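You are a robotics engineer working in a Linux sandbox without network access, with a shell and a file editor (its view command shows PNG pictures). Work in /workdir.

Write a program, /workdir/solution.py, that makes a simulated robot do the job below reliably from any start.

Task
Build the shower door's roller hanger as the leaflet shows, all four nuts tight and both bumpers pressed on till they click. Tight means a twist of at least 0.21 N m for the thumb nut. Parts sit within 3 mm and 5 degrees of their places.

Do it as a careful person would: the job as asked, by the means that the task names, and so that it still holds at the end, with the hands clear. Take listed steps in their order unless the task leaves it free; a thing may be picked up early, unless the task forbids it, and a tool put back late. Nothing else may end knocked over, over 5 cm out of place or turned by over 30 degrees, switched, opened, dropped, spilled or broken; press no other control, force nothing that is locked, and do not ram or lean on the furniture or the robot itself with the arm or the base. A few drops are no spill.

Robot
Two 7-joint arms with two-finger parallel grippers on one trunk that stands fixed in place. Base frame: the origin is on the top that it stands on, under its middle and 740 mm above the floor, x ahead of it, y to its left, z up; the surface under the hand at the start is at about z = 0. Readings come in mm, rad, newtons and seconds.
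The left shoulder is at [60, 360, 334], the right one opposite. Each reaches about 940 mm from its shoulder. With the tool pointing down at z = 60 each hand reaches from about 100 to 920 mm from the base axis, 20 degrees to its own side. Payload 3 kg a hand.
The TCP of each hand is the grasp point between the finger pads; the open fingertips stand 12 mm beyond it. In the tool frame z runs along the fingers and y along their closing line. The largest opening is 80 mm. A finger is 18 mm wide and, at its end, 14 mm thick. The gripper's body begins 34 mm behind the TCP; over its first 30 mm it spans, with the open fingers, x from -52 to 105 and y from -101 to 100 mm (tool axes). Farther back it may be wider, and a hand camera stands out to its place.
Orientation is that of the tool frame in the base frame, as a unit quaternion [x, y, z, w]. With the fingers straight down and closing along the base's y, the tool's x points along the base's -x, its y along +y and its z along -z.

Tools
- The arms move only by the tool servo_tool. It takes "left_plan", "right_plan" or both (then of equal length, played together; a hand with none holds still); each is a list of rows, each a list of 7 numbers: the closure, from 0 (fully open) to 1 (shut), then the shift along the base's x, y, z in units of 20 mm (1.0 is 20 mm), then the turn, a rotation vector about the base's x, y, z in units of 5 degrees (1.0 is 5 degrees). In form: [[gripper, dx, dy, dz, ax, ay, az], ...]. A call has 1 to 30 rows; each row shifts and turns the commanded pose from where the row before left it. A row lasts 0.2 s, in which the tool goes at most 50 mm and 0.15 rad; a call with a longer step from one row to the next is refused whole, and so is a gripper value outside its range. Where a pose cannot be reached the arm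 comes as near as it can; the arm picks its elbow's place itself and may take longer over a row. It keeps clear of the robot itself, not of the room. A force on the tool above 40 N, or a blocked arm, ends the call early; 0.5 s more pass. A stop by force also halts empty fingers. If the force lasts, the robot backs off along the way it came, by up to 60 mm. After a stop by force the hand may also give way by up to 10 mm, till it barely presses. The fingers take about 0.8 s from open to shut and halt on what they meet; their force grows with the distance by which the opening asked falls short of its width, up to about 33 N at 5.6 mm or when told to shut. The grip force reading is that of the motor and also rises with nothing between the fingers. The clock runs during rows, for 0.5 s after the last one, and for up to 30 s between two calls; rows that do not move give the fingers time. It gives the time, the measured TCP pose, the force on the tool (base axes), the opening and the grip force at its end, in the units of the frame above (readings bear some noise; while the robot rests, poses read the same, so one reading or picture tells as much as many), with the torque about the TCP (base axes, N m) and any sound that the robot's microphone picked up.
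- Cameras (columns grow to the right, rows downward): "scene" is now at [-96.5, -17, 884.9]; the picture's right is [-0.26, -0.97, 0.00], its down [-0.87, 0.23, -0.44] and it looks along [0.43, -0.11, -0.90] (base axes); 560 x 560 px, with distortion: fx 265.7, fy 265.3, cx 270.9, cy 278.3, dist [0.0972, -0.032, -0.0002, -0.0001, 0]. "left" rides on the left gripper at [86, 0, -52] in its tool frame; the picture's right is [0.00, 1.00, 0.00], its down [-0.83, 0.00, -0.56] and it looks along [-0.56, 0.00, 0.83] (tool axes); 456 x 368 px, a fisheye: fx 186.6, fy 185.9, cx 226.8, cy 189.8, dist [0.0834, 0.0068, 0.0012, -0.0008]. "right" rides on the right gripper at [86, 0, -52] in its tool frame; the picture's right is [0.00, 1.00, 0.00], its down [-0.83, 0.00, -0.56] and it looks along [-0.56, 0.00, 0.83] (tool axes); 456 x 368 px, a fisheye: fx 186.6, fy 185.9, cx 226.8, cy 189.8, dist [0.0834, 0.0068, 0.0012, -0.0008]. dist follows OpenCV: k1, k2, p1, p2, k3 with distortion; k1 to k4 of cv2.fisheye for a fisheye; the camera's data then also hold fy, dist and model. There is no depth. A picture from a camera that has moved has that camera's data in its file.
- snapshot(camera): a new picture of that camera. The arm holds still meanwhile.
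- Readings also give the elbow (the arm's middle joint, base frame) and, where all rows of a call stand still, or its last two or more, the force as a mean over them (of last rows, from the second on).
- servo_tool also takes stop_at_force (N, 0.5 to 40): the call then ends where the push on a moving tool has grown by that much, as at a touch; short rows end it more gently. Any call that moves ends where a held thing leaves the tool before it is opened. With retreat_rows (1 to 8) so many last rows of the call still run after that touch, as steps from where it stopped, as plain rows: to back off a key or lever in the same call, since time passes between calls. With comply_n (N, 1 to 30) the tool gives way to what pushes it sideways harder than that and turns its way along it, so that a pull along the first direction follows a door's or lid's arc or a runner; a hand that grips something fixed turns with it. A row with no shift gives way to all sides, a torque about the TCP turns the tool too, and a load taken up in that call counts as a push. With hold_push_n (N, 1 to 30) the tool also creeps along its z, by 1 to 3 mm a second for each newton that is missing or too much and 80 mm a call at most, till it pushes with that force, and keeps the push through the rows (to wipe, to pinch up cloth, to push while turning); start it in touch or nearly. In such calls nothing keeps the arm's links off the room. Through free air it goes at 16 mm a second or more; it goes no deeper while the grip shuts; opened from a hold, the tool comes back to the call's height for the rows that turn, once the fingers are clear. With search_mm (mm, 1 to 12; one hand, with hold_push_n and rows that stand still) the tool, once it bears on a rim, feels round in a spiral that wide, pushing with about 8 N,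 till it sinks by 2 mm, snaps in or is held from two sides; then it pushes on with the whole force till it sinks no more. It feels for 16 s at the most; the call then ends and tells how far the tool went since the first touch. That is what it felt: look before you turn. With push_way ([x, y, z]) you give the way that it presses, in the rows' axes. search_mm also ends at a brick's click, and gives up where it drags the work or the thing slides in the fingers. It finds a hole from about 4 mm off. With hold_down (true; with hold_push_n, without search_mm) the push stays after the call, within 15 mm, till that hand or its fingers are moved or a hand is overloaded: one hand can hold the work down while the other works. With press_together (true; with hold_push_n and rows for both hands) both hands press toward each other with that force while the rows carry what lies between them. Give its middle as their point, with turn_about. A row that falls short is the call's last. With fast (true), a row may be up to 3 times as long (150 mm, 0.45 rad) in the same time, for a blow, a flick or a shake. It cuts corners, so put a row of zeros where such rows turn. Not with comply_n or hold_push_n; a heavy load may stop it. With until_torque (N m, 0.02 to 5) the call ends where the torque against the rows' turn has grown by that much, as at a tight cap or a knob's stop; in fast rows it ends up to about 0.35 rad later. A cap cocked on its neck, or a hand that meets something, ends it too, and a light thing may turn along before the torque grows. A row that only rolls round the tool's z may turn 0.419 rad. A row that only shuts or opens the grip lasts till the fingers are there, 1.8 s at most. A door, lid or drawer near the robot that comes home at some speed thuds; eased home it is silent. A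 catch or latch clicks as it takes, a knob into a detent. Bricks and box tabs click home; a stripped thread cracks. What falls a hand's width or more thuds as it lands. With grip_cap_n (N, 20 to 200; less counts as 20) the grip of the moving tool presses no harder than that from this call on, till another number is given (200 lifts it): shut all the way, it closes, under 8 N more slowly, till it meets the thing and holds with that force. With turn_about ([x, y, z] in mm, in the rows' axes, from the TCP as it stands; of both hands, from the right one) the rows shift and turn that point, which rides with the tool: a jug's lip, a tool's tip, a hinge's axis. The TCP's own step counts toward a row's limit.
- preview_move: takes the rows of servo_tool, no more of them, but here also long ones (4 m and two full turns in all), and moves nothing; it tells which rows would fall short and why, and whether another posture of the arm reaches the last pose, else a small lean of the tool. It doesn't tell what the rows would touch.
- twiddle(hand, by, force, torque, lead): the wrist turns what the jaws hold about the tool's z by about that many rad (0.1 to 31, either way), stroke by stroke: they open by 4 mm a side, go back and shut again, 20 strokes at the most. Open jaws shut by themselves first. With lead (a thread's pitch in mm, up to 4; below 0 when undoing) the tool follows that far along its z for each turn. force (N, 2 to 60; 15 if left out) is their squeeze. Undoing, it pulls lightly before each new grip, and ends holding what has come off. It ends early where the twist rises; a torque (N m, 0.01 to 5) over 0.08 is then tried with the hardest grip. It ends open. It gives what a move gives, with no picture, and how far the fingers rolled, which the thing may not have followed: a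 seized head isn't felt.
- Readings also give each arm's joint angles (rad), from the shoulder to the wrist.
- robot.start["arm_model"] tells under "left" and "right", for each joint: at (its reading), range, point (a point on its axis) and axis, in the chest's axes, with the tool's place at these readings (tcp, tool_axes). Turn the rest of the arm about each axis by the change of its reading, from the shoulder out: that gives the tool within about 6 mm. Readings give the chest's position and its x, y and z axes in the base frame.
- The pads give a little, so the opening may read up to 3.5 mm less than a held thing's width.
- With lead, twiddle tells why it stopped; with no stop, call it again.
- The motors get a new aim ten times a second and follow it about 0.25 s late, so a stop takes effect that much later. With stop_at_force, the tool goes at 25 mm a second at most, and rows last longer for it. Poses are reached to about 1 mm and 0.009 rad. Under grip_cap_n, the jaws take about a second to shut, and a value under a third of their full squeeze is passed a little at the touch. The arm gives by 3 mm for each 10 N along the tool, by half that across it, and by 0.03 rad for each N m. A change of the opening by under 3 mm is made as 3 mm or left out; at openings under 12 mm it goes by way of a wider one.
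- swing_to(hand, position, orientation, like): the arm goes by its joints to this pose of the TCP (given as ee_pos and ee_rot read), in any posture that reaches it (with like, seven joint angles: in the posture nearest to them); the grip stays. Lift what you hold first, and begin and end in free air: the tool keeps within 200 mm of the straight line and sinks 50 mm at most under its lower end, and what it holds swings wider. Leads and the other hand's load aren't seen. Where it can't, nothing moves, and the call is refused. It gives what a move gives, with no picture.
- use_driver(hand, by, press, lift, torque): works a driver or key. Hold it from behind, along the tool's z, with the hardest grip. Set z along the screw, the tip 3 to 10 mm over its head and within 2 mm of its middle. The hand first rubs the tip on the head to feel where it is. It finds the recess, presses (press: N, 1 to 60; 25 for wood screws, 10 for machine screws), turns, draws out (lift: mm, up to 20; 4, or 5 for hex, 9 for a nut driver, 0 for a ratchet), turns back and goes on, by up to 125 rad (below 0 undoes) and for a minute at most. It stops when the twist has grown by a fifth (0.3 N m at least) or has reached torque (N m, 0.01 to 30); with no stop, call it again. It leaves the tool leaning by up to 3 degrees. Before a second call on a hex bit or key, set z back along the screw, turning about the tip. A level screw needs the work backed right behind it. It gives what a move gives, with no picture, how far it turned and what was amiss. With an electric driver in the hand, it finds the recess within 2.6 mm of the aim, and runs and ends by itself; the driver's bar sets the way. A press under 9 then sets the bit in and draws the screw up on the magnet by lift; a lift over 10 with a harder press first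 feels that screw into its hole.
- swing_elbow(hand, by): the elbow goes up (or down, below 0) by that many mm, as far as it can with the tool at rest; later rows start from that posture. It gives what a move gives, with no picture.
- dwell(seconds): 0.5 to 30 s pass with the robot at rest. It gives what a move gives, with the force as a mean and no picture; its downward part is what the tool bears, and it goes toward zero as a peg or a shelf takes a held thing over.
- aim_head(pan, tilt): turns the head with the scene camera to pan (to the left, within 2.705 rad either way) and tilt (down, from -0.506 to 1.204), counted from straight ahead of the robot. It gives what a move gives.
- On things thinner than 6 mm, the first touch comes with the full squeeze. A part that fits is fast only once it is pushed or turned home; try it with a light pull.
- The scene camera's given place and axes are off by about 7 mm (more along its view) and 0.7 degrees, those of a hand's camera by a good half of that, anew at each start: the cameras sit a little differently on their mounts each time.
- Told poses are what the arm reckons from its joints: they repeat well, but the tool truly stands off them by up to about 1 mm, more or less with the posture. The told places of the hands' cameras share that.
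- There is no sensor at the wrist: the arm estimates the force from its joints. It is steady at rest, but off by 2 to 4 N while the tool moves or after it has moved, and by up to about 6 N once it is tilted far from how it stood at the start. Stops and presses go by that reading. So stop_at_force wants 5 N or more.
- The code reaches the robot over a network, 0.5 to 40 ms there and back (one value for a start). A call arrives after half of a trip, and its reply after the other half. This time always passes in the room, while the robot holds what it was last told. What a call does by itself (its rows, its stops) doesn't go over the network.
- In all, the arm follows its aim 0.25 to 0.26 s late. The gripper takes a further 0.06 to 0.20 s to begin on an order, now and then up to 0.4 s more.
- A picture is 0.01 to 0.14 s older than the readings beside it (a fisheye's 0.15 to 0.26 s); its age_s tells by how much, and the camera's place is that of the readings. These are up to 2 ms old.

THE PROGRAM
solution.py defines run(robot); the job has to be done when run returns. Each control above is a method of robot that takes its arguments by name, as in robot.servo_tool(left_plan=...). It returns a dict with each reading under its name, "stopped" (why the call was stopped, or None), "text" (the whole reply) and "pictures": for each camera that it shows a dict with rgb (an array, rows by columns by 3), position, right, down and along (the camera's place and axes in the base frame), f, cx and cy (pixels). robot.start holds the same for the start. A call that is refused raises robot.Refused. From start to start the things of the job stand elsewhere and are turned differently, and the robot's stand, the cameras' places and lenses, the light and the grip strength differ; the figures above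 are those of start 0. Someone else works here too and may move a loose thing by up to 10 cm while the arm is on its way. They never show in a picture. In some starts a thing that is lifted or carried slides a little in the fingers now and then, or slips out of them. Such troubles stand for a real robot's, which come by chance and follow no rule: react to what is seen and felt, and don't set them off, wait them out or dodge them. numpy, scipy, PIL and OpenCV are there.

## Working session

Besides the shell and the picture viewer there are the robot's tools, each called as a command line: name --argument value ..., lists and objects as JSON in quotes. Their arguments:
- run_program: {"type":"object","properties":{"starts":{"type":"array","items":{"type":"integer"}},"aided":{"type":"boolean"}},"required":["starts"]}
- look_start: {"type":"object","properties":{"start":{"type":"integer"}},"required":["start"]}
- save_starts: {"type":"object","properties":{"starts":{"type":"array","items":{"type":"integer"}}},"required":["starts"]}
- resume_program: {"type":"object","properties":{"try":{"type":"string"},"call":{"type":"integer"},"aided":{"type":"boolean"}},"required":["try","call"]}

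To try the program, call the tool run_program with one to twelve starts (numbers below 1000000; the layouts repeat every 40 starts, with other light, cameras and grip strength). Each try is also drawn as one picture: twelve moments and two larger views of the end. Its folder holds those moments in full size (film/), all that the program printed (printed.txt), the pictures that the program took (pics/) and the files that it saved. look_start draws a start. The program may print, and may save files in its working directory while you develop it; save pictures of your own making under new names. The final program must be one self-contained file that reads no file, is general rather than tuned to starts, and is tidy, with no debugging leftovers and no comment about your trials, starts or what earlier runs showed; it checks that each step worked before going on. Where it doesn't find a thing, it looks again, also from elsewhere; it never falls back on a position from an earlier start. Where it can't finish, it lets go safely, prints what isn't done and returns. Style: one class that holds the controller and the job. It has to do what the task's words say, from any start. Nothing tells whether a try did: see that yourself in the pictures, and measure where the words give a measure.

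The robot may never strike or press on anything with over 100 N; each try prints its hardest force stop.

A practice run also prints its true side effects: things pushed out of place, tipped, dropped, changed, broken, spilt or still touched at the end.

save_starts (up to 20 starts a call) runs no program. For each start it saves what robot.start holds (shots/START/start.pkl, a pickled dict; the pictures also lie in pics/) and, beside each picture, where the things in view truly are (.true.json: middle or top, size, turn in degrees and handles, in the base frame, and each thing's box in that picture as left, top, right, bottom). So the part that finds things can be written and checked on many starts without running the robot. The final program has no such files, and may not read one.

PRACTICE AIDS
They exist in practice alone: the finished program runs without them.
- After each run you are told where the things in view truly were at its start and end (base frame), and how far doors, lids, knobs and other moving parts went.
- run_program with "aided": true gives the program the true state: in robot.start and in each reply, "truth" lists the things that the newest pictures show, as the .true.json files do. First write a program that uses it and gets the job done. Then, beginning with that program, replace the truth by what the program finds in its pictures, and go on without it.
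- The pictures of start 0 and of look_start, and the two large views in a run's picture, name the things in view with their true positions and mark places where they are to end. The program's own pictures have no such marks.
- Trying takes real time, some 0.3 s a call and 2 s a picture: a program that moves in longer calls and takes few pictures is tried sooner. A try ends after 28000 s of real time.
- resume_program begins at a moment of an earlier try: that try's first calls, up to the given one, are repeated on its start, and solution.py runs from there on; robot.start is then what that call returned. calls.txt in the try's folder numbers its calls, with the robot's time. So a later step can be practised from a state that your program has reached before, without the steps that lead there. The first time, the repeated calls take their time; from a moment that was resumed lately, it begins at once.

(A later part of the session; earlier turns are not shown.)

run_program --starts '[81,83,85,87,92,94,99,106,108,109,114,120]' --aided true

```text
start 81: the program ran to its end; ended at 1119 s after 731 calls; force stops 0; side effects: none; picture: runs/029_start81/film.png
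truly, at the start (base frame, mm): gasket strip middle [277.0, -218.0, 14.0], turned -86.0 degrees; clamp bar middle [347.0, -212.0, 15.0], turned -86.0 degrees; axle bush middle [381.0, 536.0, 10.0], turned 113.0 degrees; door roller middle [197.0, 212.0, 8.0], turned 1.0 degrees; thick washer middle [406.0, 398.0, 21.0], turned -74.0 degrees; pane sleeve middle [307.0, 261.0, 5.0], turned 124.0 degrees; axle bush middle [279.0, 411.0, 10.0], turned 114.0 degrees; door roller middle [513.0, 346.0, 8.0], turned -92.0 degrees; thick washer middle [423.0, 341.0, 21.0], turned -74.0 degrees; pane sleeve middle [478.0, 279.0, 5.0], turned -61.0 degrees; thumb nut middle [446.0, 122.0, 6.0], turned 148.0 degrees; thumb nut middle [191.0, -217.0, 6.0], turned 135.0 degrees; end bumper middle [196.0, -114.0, 9.0], turned -146.0 degrees; thumb nut middle [197.0, 24.0, 6.0], turned 92.0 degrees; thumb nut middle [484.0, 17.0, 6.0], turned -157.0 degrees; end bumper middle [68.0, -87.0, 9.0], turned -79.0 degrees
truly, at the end (base frame, mm): gasket strip middle [293.0, 103.0, 10.0], turned -93.0 degrees; clamp bar middle [293.0, 104.0, 25.0], turned -93.0 degrees; door roller middle [349.0, 31.0, 19.0], turned -2.0 degrees; thick washer middle [349.0, 31.0, 30.0], turned -62.0 degrees; door roller middle [356.0, 170.0, 19.0], turned -139.0 degrees; thick washer middle [356.0, 170.0, 30.0], turned -17.0 degrees; thumb nut middle [356.0, 170.0, 39.0], turned 130.0 degrees; thumb nut middle [291.0, 59.0, 34.0], turned 85.0 degrees; end bumper middle [288.0, 1.0, 19.0], turned -110.0 degrees; thumb nut middle [295.0, 149.0, 34.0], turned 85.0 degrees; thumb nut middle [348.0, 31.0, 39.0], turned -161.0 degrees; end bumper middle [299.0, 207.0, 19.0], turned 148.0 degrees
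The roller hanger is built.
t 1119.3 calls 731 previews 69 looks 78 cpu 44

start 83: the program ran to its end; ended at 1244 s after 809 calls; force stops 0; side effects: none; picture: runs/029_start83/film.png
truly, at the start (base frame, mm): gasket strip middle [344.0, -148.0, 14.0], turned -118.0 degrees; clamp bar middle [406.0, -180.0, 15.0], turned -118.0 degrees; axle bush middle [382.0, 274.0, 10.0], turned 143.0 degrees; door roller middle [75.0, 85.0, 8.0], turned 134.0 degrees; thick washer middle [264.0, 388.0, 21.0], turned -58.0 degrees; pane sleeve middle [413.0, 498.0, 5.0], turned -76.0 degrees; axle bush middle [170.0, 136.0, 10.0], turned -73.0 degrees; door roller middle [317.0, 573.0, 8.0], turned 54.0 degrees; thick washer middle [295.0, 337.0, 21.0], turned -58.0 degrees; thumb nut middle [254.0, -90.0, 6.0], turned -7.0 degrees; thumb nut middle [156.0, 29.0, 6.0], turned -71.0 degrees; end bumper middle [449.0, -77.0, 9.0], turned -94.0 degrees; thumb nut middle [261.0, -242.0, 6.0], turned 71.0 degrees; thumb nut middle [396.0, 50.0, 6.0], turned -119.0 degrees; end bumper middle [120.0, -68.0, 9.0], turned -96.0 degrees; leaflet middle [611.0, 44.0, 133.0], turned -94.0 degrees
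truly, at the end (base frame, mm): gasket strip middle [246.0, 102.0, 10.0], turned -90.0 degrees; clamp bar middle [246.0, 101.0, 25.0], turned -91.0 degrees; door roller middle [305.0, 31.0, 19.0], turned 13.0 degrees; thick washer middle [305.0, 31.0, 30.0], turned 26.0 degrees; pane sleeve middle [246.0, 56.0, 17.0], turned -9.0 degrees; door roller middle [305.0, 171.0, 19.0], turned -21.0 degrees; thick washer middle [306.0, 171.0, 30.0], turned 1.0 degrees; pane sleeve middle [246.0, 146.0, 17.0], turned -170.0 degrees; thumb nut middle [305.0, 31.0, 39.0], turned -93.0 degrees; thumb nut middle [247.0, 146.0, 34.0], turned -78.0 degrees; end bumper middle [245.0, -2.0, 19.0], turned 89.0 degrees; thumb nut middle [246.0, 56.0, 34.0], turned -27.0 degrees; thumb nut middle [306.0, 171.0, 39.0], turned -47.0 degrees; end bumper middle [247.0, 204.0, 19.0], turned -174.0 degrees
Trouble: the sleeve slipped out of the fingers.
The roller hanger is built.
t 1243.7 calls 809 previews 107 looks 83 cpu 73

start 85: the program ran to its end; ended at 1200 s after 871 calls; force stops 0; side effects: none; picture: runs/029_start85/film.png
truly, at the start (base frame, mm): gasket strip middle [361.0, -254.0, 14.0], turned -70.0 degrees; clamp bar middle [427.0, -230.0, 15.0], turned -70.0 degrees; axle bush middle [184.0, -172.0, 10.0], turned 124.0 degrees; door roller middle [490.0, -44.0, 8.0], turned -15.0 degrees; thick washer middle [421.0, 256.0, 21.0], turned -74.0 degrees; axle bush middle [463.0, 142.0, 10.0], turned 91.0 degrees; door roller middle [365.0, 399.0, 8.0], turned 23.0 degrees; thick washer middle [437.0, 198.0, 21.0], turned -74.0 degrees; pane sleeve middle [453.0, 50.0, 5.0], turned -143.0 degrees; thumb nut middle [157.0, -286.0, 6.0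], turned -55.0 degrees; thumb nut middle [200.0, -7.0, 6.0], turned -80.0 degrees; end bumper middle [503.0, -108.0, 9.0], turned -130.0 degrees; thumb nut middle [264.0, -341.0, 6.0], turned -47.0 degrees; thumb nut middle [145.0, -221.0, 6.0], turned -85.0 degrees; end bumper middle [372.0, -356.0, 9.0], turned 124.0 degrees; leaflet middle [669.0, 5.0, 133.0], turned -91.0 degrees
truly, at the end (base frame, mm): gasket strip middle [296.0, 4.0, 10.0], turned -92.0 degrees; clamp bar middle [297.0, 4.0, 25.0], turned -92.0 degrees; door roller middle [357.0, 73.0, 19.0], turned -16.0 degrees; thick washer middle [353.0, -67.0, 30.0], turned -75.0 degrees; door roller middle [354.0, -67.0, 19.0], turned 39.0 degrees; thick washer middle [357.0, 73.0, 30.0], turned -76.0 degrees; thumb nut middle [295.0, -41.0, 34.0], turned 177.0 degrees; thumb nut middle [357.0, 72.0, 39.0], turned -52.0 degrees; end bumper middle [294.0, -99.0, 19.0], turned 137.0 degrees; thumb nut middle [353.0, -68.0, 39.0], turned 162.0 degrees; thumb nut middle [297.0, 49.0, 34.0], turned -90.0 degrees; end bumper middle [299.0, 107.0, 19.0], turned -22.0 degrees
The roller hanger is built.
t 1200.4 calls 871 previews 176 looks 77 cpu 58

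start 87: the program ran to its end; ended at 1237 s after 911 calls; force stops 0; side effects: none; picture: runs/029_start87/film.png
truly, at the start (base frame, mm): gasket strip middle [301.0, -252.0, 14.0], turned -116.0 degrees; clamp bar middle [364.0, -282.0, 15.0], turned -116.0 degrees; axle bush middle [383.0, 231.0, 10.0], turned 94.0 degrees; door roller middle [208.0, 240.0, 8.0], turned 73.0 degrees; thick washer middle [477.0, 292.0, 21.0], turned -66.0 degrees; axle bush middle [469.0, 382.0, 10.0], turned 58.0 degrees; door roller middle [447.0, 95.0, 8.0], turned 35.0 degrees; thick washer middle [502.0, 237.0, 21.0], turned -66.0 degrees; pane sleeve middle [421.0, 311.0, 5.0], turned 32.0 degrees; thumb nut middle [451.0, 6.0, 6.0], turned 77.0 degrees; thumb nut middle [510.0, -155.0, 6.0], turned 120.0 degrees; end bumper middle [194.0, -190.0, 9.0], turned -177.0 degrees; thumb nut middle [140.0, -227.0, 6.0], turned 163.0 degrees; thumb nut middle [522.0, -63.0, 6.0], turned -81.0 degrees; end bumper middle [83.0, -213.0, 9.0], turned -42.0 degrees; peg block middle [489.0, 265.0, 12.0], turned -66.0 degrees
truly, at the end (base frame, mm): gasket strip middle [292.0, 53.0, 10.0], turned -91.0 degrees; clamp bar middle [292.0, 53.0, 25.0], turned -92.0 degrees; door roller middle [350.0, -19.0, 19.0], turned 102.0 degrees; thick washer middle [354.0, 122.0, 30.0], turned -23.0 degrees; door roller middle [353.0, 121.0, 19.0], turned 34.0 degrees; thick washer middle [349.0, -18.0, 30.0], turned 23.0 degrees; thumb nut middle [354.0, 122.0, 39.0], turned 29.0 degrees; thumb nut middle [349.0, -18.0, 39.0], turned -169.0 degrees; end bumper middle [296.0, 157.0, 19.0], turned -38.0 degrees; thumb nut middle [294.0, 99.0, 34.0], turned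 44.0 degrees; thumb nut middle [291.0, 9.0, 34.0], turned -105.0 degrees; end bumper middle [289.0, -49.0, 19.0], turned -14.0 degrees
Trouble: the clamp bar slipped out of the fingers.
The roller hanger is built.
t 1236.9 calls 911 previews 165 looks 97 cpu 99

start 92: the program ran to its end; ended at 1285 s after 852 calls; force stops 0; side effects: none; picture: runs/029_start92/film.png
truly, at the start (base frame, mm): gasket strip middle [343.0, -189.0, 14.0], turned -68.0 degrees; clamp bar middle [408.0, -163.0, 15.0], turned -68.0 degrees; axle bush middle [446.0, 283.0, 10.0], turned 19.0 degrees; door roller middle [161.0, -81.0, 8.0], turned 72.0 degrees; thick washer middle [336.0, 316.0, 21.0], turned -64.0 degrees; pane sleeve middle [253.0, 400.0, 5.0], turned -134.0 degrees; axle bush middle [485.0, 454.0, 10.0], turned -152.0 degrees; door roller middle [441.0, 374.0, 8.0], turned 46.0 degrees; thick washer middle [362.0, 262.0, 21.0], turned -64.0 degrees; pane sleeve middle [228.0, 280.0, 5.0], turned 152.0 degrees; thumb nut middle [259.0, -366.0, 6.0], turned 125.0 degrees; end bumper middle [260.0, -260.0, 9.0], turned 47.0 degrees; thumb nut middle [42.0, -250.0, 6.0], turned -129.0 degrees; thumb nut middle [432.0, -302.0, 6.0], turned -43.0 degrees; end bumper middle [247.0, -105.0, 9.0], turned -86.0 degrees; leaflet middle [595.0, 37.0, 133.0], turned -88.0 degrees
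truly, at the end (base frame, mm): gasket strip middle [246.0, 50.0, 10.0], turned -91.0 degrees; clamp bar middle [247.0, 51.0, 25.0], turned -91.0 degrees; door roller middle [305.0, -19.0, 19.0], turned 117.0 degrees; door roller middle [306.0, 120.0, 19.0], turned 30.0 degrees; thumb nut middle [304.0, -20.0, 39.0], turned 104.0 degrees; thumb nut middle [247.0, 96.0, 34.0], turned 166.0 degrees; end bumper middle [248.0, 154.0, 19.0], turned -171.0 degrees; thumb nut middle [246.0, 6.0, 34.0], turned -85.0 degrees; thumb nut middle [306.0, 120.0, 39.0], turned -122.0 degrees; end bumper middle [245.0, -52.0, 19.0], turned 26.0 degrees
The roller hanger is built.
t 1284.9 calls 852 previews 85 looks 99 cpu 67

start 94: the program ran to its end; ended at 1118 s after 739 calls; force stops 0; side effects: none; picture: runs/029_start94/film.png
truly, at the start (base frame, mm): gasket strip middle [409.0, -186.0, 14.0], turned -90.0 degrees; clamp bar middle [479.0, -186.0, 15.0], turned -90.0 degrees; axle bush middle [437.0, 238.0, 10.0], turned 92.0 degrees; door roller middle [185.0, 137.0, 8.0], turned -107.0 degrees; thick washer middle [354.0, 285.0, 21.0], turned -79.0 degrees; pane sleeve middle [529.0, 370.0, 5.0], turned 98.0 degrees; axle bush middle [195.0, 207.0, 10.0], turned -42.0 degrees; door roller middle [316.0, 458.0, 8.0], turned -32.0 degrees; thick washer middle [365.0, 226.0, 21.0], turned -79.0 degrees; pane sleeve middle [271.0, 285.0, 5.0], turned 34.0 degrees; thumb nut middle [588.0, -259.0, 6.0], turned -85.0 degrees; thumb nut middle [450.0, -1.0, 6.0], turned 46.0 degrees; end bumper middle [359.0, -167.0, 9.0], turned 92.0 degrees; thumb nut middle [132.0, 14.0, 6.0], turned 137.0 degrees; thumb nut middle [227.0, -4.0, 6.0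], turned -116.0 degrees; end bumper middle [119.0, -81.0, 9.0], turned -15.0 degrees
truly, at the end (base frame, mm): gasket strip middle [298.0, 49.0, 10.0], turned -91.0 degrees; clamp bar middle [298.0, 49.0, 25.0], turned -91.0 degrees; door roller middle [357.0, 119.0, 19.0], turned -63.0 degrees; thick washer middle [357.0, -21.0, 30.0], turned -19.0 degrees; door roller middle [356.0, -21.0, 19.0], turned -63.0 degrees; thick washer middle [357.0, 119.0, 30.0], turned -110.0 degrees; thumb nut middle [298.0, 4.0, 34.0], turned -64.0 degrees; thumb nut middle [356.0, -21.0, 39.0], turned 107.0 degrees; end bumper middle [297.0, -54.0, 19.0], turned 124.0 degrees; thumb nut middle [298.0, 94.0, 34.0], turned 99.0 degrees; thumb nut middle [357.0, 119.0, 39.0], turned -165.0 degrees; end bumper middle [298.0, 152.0, 19.0], turned 25.0 degrees
The roller hanger is built.
t 1117.6 calls 739 previews 69 looks 81 cpu 51

start 99: the program ran to its end; ended at 1413 s after 1044 calls; force stops 0; side effects: none; picture: runs/029_start99/film.png
truly, at the start (base frame, mm): gasket strip middle [299.0, -358.0, 14.0], turned -111.0 degrees; clamp bar middle [364.0, -384.0, 15.0], turned -111.0 degrees; axle bush middle [162.0, 290.0, 10.0], turned 178.0 degrees; door roller middle [120.0, 86.0, 8.0], turned 28.0 degrees; thick washer middle [463.0, 146.0, 21.0], turned -83.0 degrees; pane sleeve middle [495.0, 206.0, 5.0], turned 114.0 degrees; axle bush middle [462.0, 15.0, 10.0], turned 41.0 degrees; door roller middle [360.0, 374.0, 8.0], turned 161.0 degrees; thick washer middle [470.0, 86.0, 21.0], turned -83.0 degrees; pane sleeve middle [298.0, 357.0, 5.0], turned 44.0 degrees; thumb nut middle [296.0, 130.0, 6.0], turned -35.0 degrees; thumb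 nut middle [140.0, -202.0, 6.0], turned -93.0 degrees; end bumper middle [156.0, -135.0, 9.0], turned -101.0 degrees; thumb nut middle [226.0, -279.0, 6.0], turned -2.0 degrees; thumb nut middle [465.0, -72.0, 6.0], turned 12.0 degrees; end bumper middle [234.0, -165.0, 9.0], turned -80.0 degrees
truly, at the end (base frame, mm): gasket strip middle [294.0, -49.0, 10.0], turned -91.0 degrees; clamp bar middle [294.0, -49.0, 25.0], turned -91.0 degrees; door roller middle [351.0, -120.0, 19.0], turned 29.0 degrees; thick washer middle [355.0, 20.0, 30.0], turned -24.0 degrees; door roller middle [354.0, 20.0, 19.0], turned 100.0 degrees; thick washer middle [352.0, -120.0, 30.0], turned -85.0 degrees; thumb nut middle [355.0, 20.0, 39.0], turned -8.0 degrees; thumb nut middle [293.0, -94.0, 34.0], turned -163.0 degrees; end bumper middle [292.0, -152.0, 19.0], turned -107.0 degrees; thumb nut middle [295.0, -4.0, 34.0], turned -12.0 degrees; thumb nut middle [352.0, -120.0, 39.0], turned 7.0 degrees; end bumper middle [297.0, 54.0, 19.0], turned 146.0 degrees
Trouble: the fingers do not get down round the bush.
Trouble: the fingers do not get down round the bush.
Trouble: the fingers do not get down round the bush.
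Trouble: the fingers do not get down round the bush.
The roller hanger is built.
t 1413.0 calls 1044 previews 198 looks 110 cpu 93

start 106: the program ran to its end; ended at 1363 s after 928 calls; force stops 0; side effects: none; picture: runs/029_start106/film.png
truly, at the start (base frame, mm): gasket strip middle [401.0, -556.0, 14.0], turned -80.0 degrees; clamp bar middle [470.0, -544.0, 15.0], turned -80.0 degrees; axle bush middle [365.0, 43.0, 10.0], turned -20.0 degrees; door roller middle [184.0, 18.0, 8.0], turned 48.0 degrees; thick washer middle [352.0, -22.0, 21.0], turned -56.0 degrees; pane sleeve middle [89.0, -231.0, 5.0], turned 63.0 degrees; axle bush middle [424.0, 54.0, 10.0], turned 152.0 degrees; door roller middle [561.0, 28.0, 8.0], turned 99.0 degrees; thick washer middle [386.0, -71.0, 21.0], turned -56.0 degrees; pane sleeve middle [254.0, -14.0, 5.0], turned 45.0 degrees; thumb nut middle [461.0, -229.0, 6.0], turned 125.0 degrees; thumb nut middle [141.0, -469.0, 6.0], turned 87.0 degrees; end bumper middle [342.0, -401.0, 9.0], turned 10.0 degrees; thumb nut middle [176.0, -294.0, 6.0], turned 165.0 degrees; thumb nut middle [284.0, -550.0, 6.0], turned -98.0 degrees; end bumper middle [198.0, -544.0, 9.0], turned 18.0 degrees
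truly, at the end (base frame, mm): gasket strip middle [297.0, -247.0, 10.0], turned -91.0 degrees; clamp bar middle [296.0, -246.0, 25.0], turned -91.0 degrees; door roller middle [355.0, -317.0, 19.0], turned 77.0 degrees; door roller middle [356.0, -177.0, 19.0], turned 98.0 degrees; thick washer middle [354.0, -318.0, 30.0], turned -121.0 degrees; thumb nut middle [356.0, -178.0, 39.0], turned 129.0 degrees; thumb nut middle [296.0, -292.0, 34.0], turned -131.0 degrees; end bumper middle [295.0, -350.0, 19.0], turned -15.0 degrees; thumb nut middle [297.0, -202.0, 34.0], turned 101.0 degrees; thumb nut middle [354.0, -318.0, 39.0], turned -104.0 degrees; end bumper middle [298.0, -144.0, 19.0], turned 80.0 degrees
Trouble: the nut slipped out of the fingers.
Trouble: the bumper slipped out of the fingers.
The roller hanger is built.
t 1362.9 calls 928 previews 99 looks 101 cpu 70

start 108: the program ran to its end; ended at 1196 s after 803 calls; force stops 0; side effects: none; picture: runs/029_start108/film.png
truly, at the start (base frame, mm): gasket strip middle [339.0, -271.0, 14.0], turned -80.0 degrees; clamp bar middle [408.0, -259.0, 15.0], turned -80.0 degrees; axle bush middle [500.0, 242.0, 10.0], turned 112.0 degrees; door roller middle [96.0, 213.0, 8.0], turned -101.0 degrees; thick washer middle [366.0, 223.0, 21.0], turned -122.0 degrees; axle bush middle [459.0, 297.0, 10.0], turned -96.0 degrees; door roller middle [283.0, 418.0, 8.0], turned -180.0 degrees; thick washer middle [335.0, 172.0, 21.0], turned -122.0 degrees; pane sleeve middle [444.0, 74.0, 5.0], turned 33.0 degrees; thumb nut middle [375.0, 85.0, 6.0], turned 122.0 degrees; thumb nut middle [482.0, -181.0, 6.0], turned -164.0 degrees; end bumper middle [448.0, -127.0, 9.0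], turned 64.0 degrees; thumb nut middle [162.0, -84.0, 6.0], turned -4.0 degrees; thumb nut middle [489.0, -278.0, 6.0], turned 71.0 degrees; end bumper middle [100.0, -248.0, 9.0], turned 136.0 degrees; leaflet middle [628.0, 1.0, 133.0], turned -90.0 degrees
truly, at the end (base frame, mm): gasket strip middle [247.0, 3.0, 10.0], turned -92.0 degrees; clamp bar middle [246.0, 3.0, 25.0], turned -93.0 degrees; door roller middle [302.0, -69.0, 19.0], turned -133.0 degrees; thick washer middle [309.0, 71.0, 30.0], turned -65.0 degrees; door roller middle [308.0, 71.0, 19.0], turned -137.0 degrees; thick washer middle [302.0, -69.0, 30.0], turned -139.0 degrees; thumb nut middle [308.0, 70.0, 39.0], turned 120.0 degrees; thumb nut middle [244.0, -42.0, 34.0], turned 157.0 degrees; end bumper middle [251.0, 106.0, 19.0], turned -138.0 degrees; thumb nut middle [248.0, 48.0, 34.0], turned -40.0 degrees; thumb nut middle [302.0, -69.0, 39.0], turned 70.0 degrees; end bumper middle [242.0, -100.0, 19.0], turned -118.0 degrees
The roller hanger is built.
t 1195.7 calls 803 previews 82 looks 89 cpu 60

start 109: the program ran to its end; ended at 1396 s after 946 calls; force stops 0; side effects: none; picture: runs/029_start109/film.png
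truly, at the start (base frame, mm): gasket strip middle [384.0, -318.0, 14.0], turned -93.0 degrees; clamp bar middle [454.0, -322.0, 15.0], turned -93.0 degrees; axle bush middle [159.0, 103.0, 10.0], turned -91.0 degrees; door roller middle [609.0, 289.0, 8.0], turned -3.0 degrees; thick washer middle [466.0, 160.0, 21.0], turned -123.0 degrees; axle bush middle [312.0, 309.0, 10.0], turned 106.0 degrees; door roller middle [255.0, 132.0, 8.0], turned -5.0 degrees; thick washer middle [434.0, 109.0, 21.0], turned -123.0 degrees; pane sleeve middle [526.0, 81.0, 5.0], turned 171.0 degrees; thumb nut middle [470.0, -65.0, 6.0], turned 101.0 degrees; thumb nut middle [560.0, -320.0, 6.0], turned 59.0 degrees; end bumper middle [420.0, -73.0, 9.0], turned 115.0 degrees; thumb nut middle [316.0, -309.0, 6.0], turned 26.0 degrees; thumb nut middle [178.0, -306.0, 6.0], turned 168.0 degrees; end bumper middle [309.0, -218.0, 9.0], turned 25.0 degrees; leaflet middle [662.0, -43.0, 133.0], turned -90.0 degrees
truly, at the end (base frame, mm): gasket strip middle [296.0, -50.0, 10.0], turned -92.0 degrees; clamp bar middle [295.0, -49.0, 25.0], turned -92.0 degrees; door roller middle [352.0, -121.0, 19.0], turned 36.0 degrees; thick washer middle [356.0, 19.0, 30.0], turned -123.0 degrees; door roller middle [356.0, 19.0, 19.0], turned 54.0 degrees; thick washer middle [353.0, -121.0, 30.0], turned -95.0 degrees; thumb nut middle [356.0, 19.0, 39.0], turned 28.0 degrees; thumb nut middle [296.0, -5.0, 34.0], turned -172.0 degrees; end bumper middle [292.0, -153.0, 19.0], turned -23.0 degrees; thumb nut middle [352.0, -121.0, 39.0], turned -19.0 degrees; thumb nut middle [294.0, -95.0, 34.0], turned 98.0 degrees; end bumper middle [298.0, 53.0, 19.0], turned 9.0 degrees
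Trouble: the bush slipped out of the fingers.
Trouble: the washer slipped out of the fingers.
Trouble: the fingers did not close on the washer.
Trouble: no washer can be reached.
Trouble: the nut slipped out of the fingers.
Trouble: no nut can be reached.
Trouble: no bumper can be reached.
The roller hanger is built.
t 1396.0 calls 946 previews 103 looks 112 cpu 124

start 114: the program ran to its end; ended at 1274 s after 848 calls; force stops 0; side effects: none; picture: runs/029_start114/film.png
truly, at the start (base frame, mm): gasket strip middle [339.0, -255.0, 14.0], turned -83.0 degrees; clamp bar middle [409.0, -246.0, 15.0], turned -83.0 degrees; axle bush middle [596.0, 308.0, 10.0], turned -119.0 degrees; door roller middle [177.0, 62.0, 8.0], turned 32.0 degrees; thick washer middle [468.0, 316.0, 21.0], turned -83.0 degrees; pane sleeve middle [265.0, 449.0, 5.0], turned 78.0 degrees; axle bush middle [311.0, 211.0, 10.0], turned 94.0 degrees; door roller middle [197.0, 253.0, 8.0], turned 179.0 degrees; thick washer middle [475.0, 256.0, 21.0], turned -83.0 degrees; thumb nut middle [528.0, 69.0, 6.0], turned 87.0 degrees; thumb nut middle [423.0, 162.0, 6.0], turned 1.0 degrees; end bumper middle [465.0, -108.0, 9.0], turned 12.0 degrees; thumb nut middle [186.0, -238.0, 6.0], turned 75.0 degrees; thumb nut middle [487.0, -43.0, 6.0], turned 23.0 degrees; end bumper middle [151.0, -25.0, 9.0], turned -100.0 degrees; peg block middle [471.0, 286.0, 12.0], turned -83.0 degrees
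truly, at the end (base frame, mm): gasket strip middle [297.0, 53.0, 10.0], turned -92.0 degrees; clamp bar middle [298.0, 53.0, 25.0], turned -92.0 degrees; door roller middle [359.0, 121.0, 19.0], turned -28.0 degrees; thick washer middle [355.0, -19.0, 30.0], turned -159.0 degrees; door roller middle [355.0, -19.0, 19.0], turned 135.0 degrees; thick washer middle [358.0, 121.0, 30.0], turned -55.0 degrees; thumb nut middle [299.0, 97.0, 34.0], turned 56.0 degrees; thumb nut middle [355.0, -19.0, 39.0], turned -5.0 degrees; end bumper middle [300.0, 155.0, 19.0], turned -21.0 degrees; thumb nut middle [297.0, 7.0, 34.0], turned 48.0 degrees; thumb nut middle [358.0, 121.0, 39.0], turned 12.0 degrees; end bumper middle [296.0, -51.0, 19.0], turned -131.0 degrees
Trouble: the bush slipped out of the fingers.
The roller hanger is built.
t 1274.2 calls 848 previews 80 looks 91 cpu 69

start 120: the program ran to its end; ended at 1128 s after 762 calls; force stops 0; side effects: none; picture: runs/029_start120/film.png
truly, at the start (base frame, mm): gasket strip middle [325.0, -281.0, 14.0], turned -91.0 degrees; clamp bar middle [395.0, -283.0, 15.0], turned -91.0 degrees; axle bush middle [465.0, 257.0, 10.0], turned -117.0 degrees; door roller middle [423.0, 183.0, 8.0], turned 113.0 degrees; thick washer middle [435.0, 107.0, 21.0], turned -84.0 degrees; pane sleeve middle [414.0, 282.0, 5.0], turned 167.0 degrees; axle bush middle [237.0, 57.0, 10.0], turned -16.0 degrees; door roller middle [197.0, -107.0, 8.0], turned 2.0 degrees; thick washer middle [441.0, 47.0, 21.0], turned -84.0 degrees; pane sleeve middle [268.0, 146.0, 5.0], turned -109.0 degrees; thumb nut middle [327.0, -389.0, 6.0], turned 104.0 degrees; thumb nut middle [465.0, -104.0, 6.0],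 turned -98.0 degrees; end bumper middle [201.0, -277.0, 9.0], turned 81.0 degrees; thumb nut middle [110.0, -103.0, 6.0], turned -27.0 degrees; end bumper middle [234.0, -221.0, 9.0], turned 51.0 degrees; leaflet middle [661.0, 6.0, 133.0], turned -93.0 degrees
truly, at the end (base frame, mm): gasket strip middle [296.0, -47.0, 10.0], turned -91.0 degrees; clamp bar middle [295.0, -47.0, 25.0], turned -92.0 degrees; door roller middle [355.0, 21.0, 19.0], turned 52.0 degrees; thick washer middle [356.0, 21.0, 30.0], turned -101.0 degrees; door roller middle [352.0, -118.0, 19.0], turned -14.0 degrees; thick washer middle [353.0, -119.0, 30.0], turned -161.0 degrees; thumb nut middle [296.0, -3.0, 34.0], turned 83.0 degrees; thumb nut middle [356.0, 21.0, 39.0], turned -92.0 degrees; end bumper middle [293.0, -151.0, 19.0], turned -104.0 degrees; thumb nut middle [294.0, -93.0, 34.0], turned 85.0 degrees; thumb nut middle [352.0, -119.0, 39.0], turned -28.0 degrees; end bumper middle [297.0, 55.0, 19.0], turned -140.0 degrees
The roller hanger is built.
t 1127.9 calls 762 previews 68 looks 81 cpu 48
```

```bash
cd /workdir; awk '/===== left bush/,/===== left roller/' runs/029_start99/log.txt | grep -v preview | cut -c1-190 | head -90
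```

```text
96 #65 ===== left bush (axle stud)
102 #69   v15 map [422. -52. 112.] gas1 cla1 rol2 was2 bus2 sle2 nut4 bum2 cpu 0.37
102 #69 seize right bush [461.52  14.98  10.  ] axis [0. 0. 1.] score 0.48 yaw/lean [60.  0.] 
108 #75   width 14.1 [ 0.31  0.   10.4 ] 0.4
113 #80   v16 face_seat in hand: truth-belief (tool) [0.29 0.12 0.  ] tilt 0
113 #80 hold 0.44 0.48
118 #82 lower left bush (axle stud) 0.2 0.0 0.72 36
121 #86 on stud left bush (axle stud) 0.46 [-0.8  0.   1. ] 0.69
121 #86 ===== right bush (axle stud)
127 #90   v18 map [263. 233.  55.] gas1 cla1 rol2 was2 bus1 sle2 nut4 bum2 cpu 0.26
127 #90 seize right bush [161.21 290.52  10.  ] axis [0. 0. 1.] score 0.46 yaw/lean [150. -32.] 
133 #95   width 30.9 None 2.81
133 #95 MISHAP the fingers do not get down round the bush
135 #97 ===== right bush (axle stud)
144 #102   v19 map [114. 229. 183.] gas1 cla1 rol2 was2 bus1 sle2 nut4 bum2 cpu 0.65
147 #106   v20 map [245. 274. 183.] gas1 cla1 rol2 was2 bus1 sle2 nut4 bum2 cpu 0.57
150 #110   v21 map [193. 214. 183.] gas1 cla1 rol2 was2 bus1 sle2 nut4 bum2 cpu 0.7
150 #110 free fit bush [161.43 289.66  10.84] [0.01 0.02 1.  ] 0.54
150 #110 INSPECT v19-21 bush true on plate [-168.  340.   10.] tilt 0 err 0.69 ('plain', '0', 0.5)
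164 #114   v22 map [260. 231.  56.] gas1 cla1 rol2 was2 bus1 sle2 nut4 bum2 cpu 0.39
164 #114 seize right bush [160.98 290.57  10.  ] axis [0. 0. 1.] score 0.48 yaw/lean [150. -32.] 
170 #119   width 30.9 None 3.11
170 #119 MISHAP the fingers do not get down round the bush
172 #121 ===== right bush (axle stud)
179 #126   v23 map [246. 293. 183.] gas1 cla1 rol2 was2 bus1 sle2 nut4 bum2 cpu 0.57
183 #130   v24 map [125. 219. 182.] gas1 cla1 rol2 was2 bus1 sle2 nut4 bum2 cpu 1.14
187 #134   v25 map [206. 359. 182.] gas1 cla1 rol2 was2 bus1 sle2 nut4 bum2 cpu 0.44
187 #134 free fit bush [161.29 289.72  10.44] [ 0.01 -0.02  1.  ] 0.47
187 #134 INSPECT v23-25 bush true on plate [-168.  340.   10.] tilt 0 err 0.66 ('plain', '0', 0.55)
203 #140 swing_to right [58.1, -390.1, 658.9] None
216 #145   v26 map [261. 232.  57.] gas1 cla1 rol2 was2 bus1 sle2 nut4 bum2 cpu 0.4
216 #145 seize right bush [160.35 290.83  10.  ] axis [0. 0. 1.] score 0.47 yaw/lean [150. -32.] 
222 #150   width 31.2 None 3.71
222 #150 MISHAP the fingers do not get down round the bush
225 #152 ===== right bush (axle stud)
232 #156   v27 map [173. 213. 182.] gas1 cla1 rol2 was2 bus1 sle2 nut4 bum2 cpu 0.71
236 #160   v28 map [229. 336. 183.] gas1 cla1 rol2 was2 bus1 sle2 nut4 bum2 cpu 0.57
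239 #164   v29 map [101. 241. 183.] gas1 cla1 rol2 was2 bus1 sle2 nut4 bum2 cpu 0.58
239 #164 free fit bush [161.09 289.46  11.24] [0.   0.02 1.  ] 0.52
239 #164 INSPECT v27-29 bush true on plate [-168.  340.   10.] tilt 0 err 0.48 ('plain', '0', 0.57)
255 #169   v30 map [260. 231.  55.] gas1 cla1 rol2 was2 bus1 sle2 nut4 bum2 cpu 0.4
255 #169 seize right bush [160.99 290.57  10.  ] axis [0. 0. 1.] score 0.46 yaw/lean [150. -32.] 
261 #174   width 30.9 None 2.21
261 #174 MISHAP the fingers do not get down round the bush
263 #176 ===== right bush (axle stud)
269 #180   v31 map [209. 227. 183.] gas1 cla1 rol2 was2 bus1 sle2 nut4 bum2 cpu 0.64
274 #184   v32 map [200. 361. 183.] gas1 cla1 rol2 was2 bus1 sle2 nut4 bum2 cpu 0.5
277 #188   v33 map [246. 295. 183.] gas1 cla1 rol2 was2 bus1 sle2 nut4 bum2 cpu 0.6
277 #188 free fit bush [161.57 289.79  12.06] [0.01 0.   1.  ] 0.45
277 #188 INSPECT v31-33 bush true on plate [-168.  340.   10.] tilt 0 err 1.5 ('plain', '0', 0.51)
293 #194 swing_to right [58.0, -389.0, 658.9] None
307 #203   v34 map [190. 283. 136.] gas1 cla1 rol2 was2 bus1 sle2 nut4 bum2 cpu 0.44
307 #203 seize right bush [161.28 289.4   10.  ] axis [0. 0. 1.] score 0.58 yaw/lean [-15.  55.] 
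314 #209   width 14.1 [-6.98 -0.    5.37] 0.2
316 #210 set_down
320 #214   v35 set_down in hand: truth-belief (tool) [-0.52 -0.21 -0.79] tilt 5
320 #214   v35 map [187. 154. 155.] gas1 cla1 rol2 was2 bus0 sle2 nut4 bum2 cpu 0.4
326 #220   v36 map [216. 171. 140.] gas1 cla1 rol2 was2 bus0 sle2 nut4 bum2 cpu 0.41
330 #224   v37 map [144. 210. 183.] gas1 cla1 rol2 was2 bus1 sle2 nut4 bum2 cpu 0.58
334 #228   v38 map [192.  82. 182.] gas1 cla1 rol2 was2 bus1 sle2 nut4 bum2 cpu 0.82
338 #232   v39 map [280. 188. 183.] gas1 cla1 rol2 was2 bus1 sle2 nut4 bum2 cpu 0.74
338 #232 free fit bush [200.35 160.07  11.98] [-0.    0.01  1.  ] 0.54
338 #232 INSPECT v37-39 bush true on plate [-128.  210.   10.] tilt 0 err 1.61 ('plain', '0', 0.52)
348 #236   v40 map [121. 162. 111.] gas1 cla1 rol2 was2 bus1 sle2 nut4 bum2 cpu 0.59
348 #236 seize right bush [201.42 159.85  10.  ] axis [0. 0. 1.] score 0.53 yaw/lean [0. 0.] 
353 #239   width 14.1 [ 0.18 -0.    9.2 ] -0.8
359 #244   v41 face_seat in hand: truth-belief (tool) [ 0.34  0.31 -0.6 ] tilt 0
359 #244 hold 0.44 0.48
366 #249 lower right bush (axle stud) 0.2 0.0 1.49 36
370 #253 on stud right bush (axle stud) 0.42 [0. 0. 0.] 0.75
370 #253 ===== left roller (axle stud)
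```

```bash
cd /workdir; grep -v "preview\|stroke\|twiddle" runs/029_start109/log.txt | grep -B9 -A5 "can be reached\|did not close" | cut -c1-170 | head -80
```

```text
376 #273   v47 map [372.  72. 130.] gas1 cla1 rol0 was0 bus0 sle2 nut4 bum3 cpu 0.46
379 #277   v48 map [381. 162. 194.] gas1 cla1 rol0 was0 bus0 sle2 nut4 bum3 cpu 0.52
383 #281   v49 map [442.  37. 192.] gas1 cla1 rol0 was1 bus0 sle2 nut4 bum3 cpu 0.62
388 #285   v50 map [523. 148. 194.] gas1 cla1 rol0 was1 bus0 sle2 nut4 bum3 cpu 0.43
388 #285 free fit washer [451.97 115.6   18.44] [0.05 0.03 1.  ] 0.24
388 #285 INSPECT v48-50 washer true on plate [120. 167.  16.] tilt 26 err 5.04 ('plain', '0', 0.61)
399 #289   v51 map [534. 160. 129.] gas1 cla1 rol0 was1 bus0 sle2 nut4 bum3 cpu 0.36
399 #289 seize right washer [454.75 117.67  20.5 ] axis [0. 0. 1.] score 0.44 yaw/lean [210.   0.] 
407 #295   width 0.0 None 0.4
407 #295 MISHAP the fingers did not close on the washer
409 #297 ===== right washer (axle stud)
412 #301   v52 map [508. 182. 193.] gas1 cla1 rol0 was0 bus0 sle2 nut4 bum3 cpu 0.57
415 #305   v53 map [379. 127. 193.] gas1 cla1 rol0 was0 bus0 sle2 nut4 bum3 cpu 0.65
419 #309   v54 map [490.  44. 194.] gas1 cla1 rol0 was1 bus0 sle2 nut4 bum3 cpu 0.64
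419 #309 free fit washer [461.68 104.79   6.08] [ 0.37 -0.21  0.9 ] 0.34
419 #309 INSPECT v52-54 washer true on plate [131. 156.   8.] tilt 26 err 5.56 ('plain', '0', 0.68)
419 #309 MISHAP no washer can be reached
419 #309 ===== right washer (axle stud)
430 #313   v55 map [538. 127. 194.] gas1 cla1 rol0 was0 bus0 sle2 nut4 bum3 cpu 0.51
434 #317   v56 map [411. 182. 193.] gas1 cla1 rol0 was0 bus0 sle2 nut4 bum3 cpu 0.54
437 #321   v57 map [428.  44. 193.] gas1 cla1 rol0 was1 bus0 sle2 nut4 bum3 cpu 0.56
437 #321 free fit washer [461.36 104.84   6.35] [ 0.3  -0.2   0.93] 0.33
--
1024 #691 on stud left nut (clamp studs) 0.39 [0. 0. 0.] 1.0
1024 #691 ===== right nut (clamp studs)
1043 #698   v89 map [ 289. -241.   53.] gas0 cla0 rol0 was0 bus0 sle0 nut2 bum3 cpu 0.31
1043 #698 seize left nut [ 176.   -307.39    6.  ] axis [0. 0. 1.] score 0.47 yaw/lean [-150.  -32.] 
1051 #704   width 26.6 [5.92 0.   8.68] 0.11
1053 #705 set_down
1056 #709   v90 set_down in hand: truth-belief (tool) [ 2.09 -0.02 -1.07] tilt 0
1056 #709   v90 map [ 250. -111.   59.] gas0 cla0 rol0 was0 bus0 sle0 nut2 bum3 cpu 0.09
1063 #715   v91 map [264. -90.  52.] gas0 cla0 rol0 was0 bus0 sle0 nut2 bum3 cpu 0.28
1063 #715 MISHAP no nut can be reached
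1069 #718 ===== right nut (clamp studs)
1075 #722   v92 map [ 134. -152.  192.] gas0 cla0 rol0 was0 bus0 sle0 nut1 bum3 cpu 0.58
1079 #726   v93 map [ 188. -280.  192.] gas0 cla0 rol0 was0 bus0 sle0 nut1 bum3 cpu 0.37
1082 #730   v94 map [ 272. -172.  192.] gas0 cla0 rol0 was0 bus0 sle0 nut1 bum3 cpu 0.71
1082 #730 free fit nut [ 200.73 -197.98    6.11] [0.06 0.02 1.  ] 0.48
--
1300 #878 on stud left bumper 0.68 [0.  0.8 2. ] 1.0
1300 #878 ===== right bumper
1316 #885   v104 map [420. -78. 152.] gas0 cla0 rol0 was0 bus0 sle0 nut0 bum2 cpu 0.88
1316 #885 seize right bumper [420.82 -74.16   8.38] axis [-0.42  0.91 -0.05] score 0.69 yaw/lean [114.96  42.  ] 
1323 #891   width 15.2 [-6.72 -0.    4.45] -0.17
1325 #892 set_down
1330 #896   v105 set_down in hand: truth-belief (tool) [-0.32 -0.03 -1.93] tilt 19
1330 #896   v105 map [377. 101.  59.] gas0 cla0 rol0 was0 bus0 sle0 nut0 bum1 cpu 0.01
1336 #902   v106 map [397.  91.  53.] gas0 cla0 rol0 was0 bus0 sle0 nut0 bum1 cpu 0.54
1336 #902 MISHAP no bumper can be reached
1341 #905 ===== right bumper
1347 #909   v107 map [343. 199. 194.] gas0 cla0 rol0 was0 bus0 sle0 nut0 bum1 cpu 0.4
1350 #913   v108 map [205. 198. 193.] gas0 cla0 rol0 was0 bus0 sle0 nut0 bum1 cpu 0.68
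1354 #917   v109 map [279.  80. 194.] gas0 cla0 rol0 was0 bus0 sle0 nut0 bum1 cpu 1.09
1354 #917 free fit bumper [284.32 156.98  10.3 ] [-0.09  0.03  1.  ] 0.52
```

```bash
cd /workdir && ls && cat mk.sh && wc -l src/*.py && diff -r src tmp/src_029 && grep -n "note" src/*.py
```

```text
base.py
cam.py
ex1.py
ex2.py
ex3.py
ex4.py
ex5.py
ex6.py
mk.sh
pics
runs
shots
solution.py
src
start0
tmp
#!/bin/bash
# mk.sh [final]
export LC_ALL=C; cd /workdir
if [ "$1" = final ]; then cat src/[a-y]*.py > solution.py; else cat src/[a-z]*.py > solution.py; fi
python3 -m pyflakes solution.py 2>/dev/null | head; python3 -c "import solution" && wc -l solution.py
   132 src/a0_head.py
   138 src/a1_shapes.py
   273 src/a2_vision.py
   229 src/b0_motion.py
   199 src/c0_plan.py
   292 src/d0_look.py
   308 src/e0_handle.py
   256 src/f0_job.py
     2 src/y0_run.py
    84 src/z_debug.py
  1913 total
src/b0_motion.py:88:        self.note("  elbow", hand, gap, gap_on_top, self.reading[hand + "_elbow"]) if gap < 110 else None
src/d0_look.py:149:        """Whether the colour and the hole bear out what the edges suggest; notes which end of a bumper is the open one."""
src/d0_look.py:279:        self.note("free fit", kind.name, found.place, found.axes[:, 2], found.score)
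src/d0_look.py:285:    def note_stands(self):
src/e0_handle.py:195:        self.note("hold", straight.score, best.score)
src/f0_job.py:47:            self.note("lower", seat.name, offsets[best, 0], offsets[best, 1], height, seat.on_end)
src/f0_job.py:68:        self.note("push", force, self.pose(hand)[2] - pose[2], reply.get("heard"))
src/f0_job.py:124:            self.note("stroke", stroke, turn, due, self.pose(hand)[:3] - pose[:3], self.reading[hand + "_wrist_force"])
src/f0_job.py:129:                self.note("twiddle", reply["stopped"], reply.get("fingers rolled"), reply.get("strokes"), self.pose(hand)[:3] - pose[:3])
src/f0_job.py:147:        self.note("on stud", seat.name, scores.max(), offsets[scores.argmax()], tint)
src/f0_job.py:240:            self.note_stands()
src/f0_job.py:253:    def note(self, *words):
src/z_debug.py:28:        s.f=open('log.txt','w'); s.k=0; s.dropped=set(); s.recent=[]; s.rng=np.random.default_rng(int(abs(sum(robot.start['left_ee_pos'])*10+robot.start['pictures']['scene']['f']*1000))); super().__init__(Spy(robot,s.note))
src/z_debug.py:29:    def note(s,*w):
src/z_debug.py:37:            if T: t=min(T,key=lambda t:np.linalg.norm(t['centre']-C.place)); s.note('  v%d'%s.k,who,'in hand: truth-belief (tool)',(t['centre']-C.place)@s.axes(c),'tilt',t['tilt'])
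src/z_debug.py:41:        s.note('  v%d map'%v.k,v.place.round(),' '.join('%s%d'%(k.name[:3],len(s.loose(k))) for k in KINDS),'cpu',time.process_time()-t0)
src/z_debug.py:42:    def calibrate(s,h): super().calibrate(h); s.note('cal',h,s.camera_error[h],s.plate)
src/z_debug.py:44:        s.note('seize',h,t.kind.name,t.place,'axis',t.axes[:,2],'score',getattr(t,'score',0),'yaw/lean',p[3:]/DEG,'askew'*t.askew)
src/z_debug.py:46:        finally: s.note('  width',s.opening(h),s.held and s.held.place,s.pose(h)[2]-p[2])
src/z_debug.py:47:    def drag(s,h,t,a,b): s.note('drag',h,t.kind.name,a,b); super().drag(h,t,a,b)
src/z_debug.py:48:    def choose_hands(s,seat): super().choose_hands(seat); (len(s.seat_hands)<2 or s.seat_lean) and s.note('  hands',s.seat_hands,s.seat_lean/DEG)
src/z_debug.py:57:            s.note('TESTDROP',kind.name,(s.pose(h)[:3]-s.plate[:3])@turned(s.plate[3])); s.release(20); s.call('dwell',seconds=1); s.lose(kind,s.pose(h)[:3]); raise Mishap('test drop')
src/z_debug.py:66:                s.note('INSPECT v%d-%d'%(k0+1,s.k),kind.name,'true on plate',((c-s.plate*[1,1,0,0]@np.eye(4)[:,:3])@turned(s.plate[3])).round(),'tilt',t['tilt'],'err',e,n is not None and ('askew' if n.askew else 'plain','%.0f'%np.degrees(np.arccos(np.clip(n.axes[2,2],-1,1))),round(float(n.score),2)))
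src/z_debug.py:69:                    s.note('  INJECT',f.place-c,f.axes[:,2],f.score); s.things=[x for x in s.things if not s.overlap(x,f)]+[f]
src/z_debug.py:70:    def set_down(s): s.note('set_down'); super().set_down()
src/z_debug.py:72:        s.note('=====',seat.name)
src/z_debug.py:74:        except Mishap as e: s.note('MISHAP',e); raise
src/z_debug.py:83:    except Exception: print(traceback.format_exc()[-600:]); b.note(traceback.format_exc())
```

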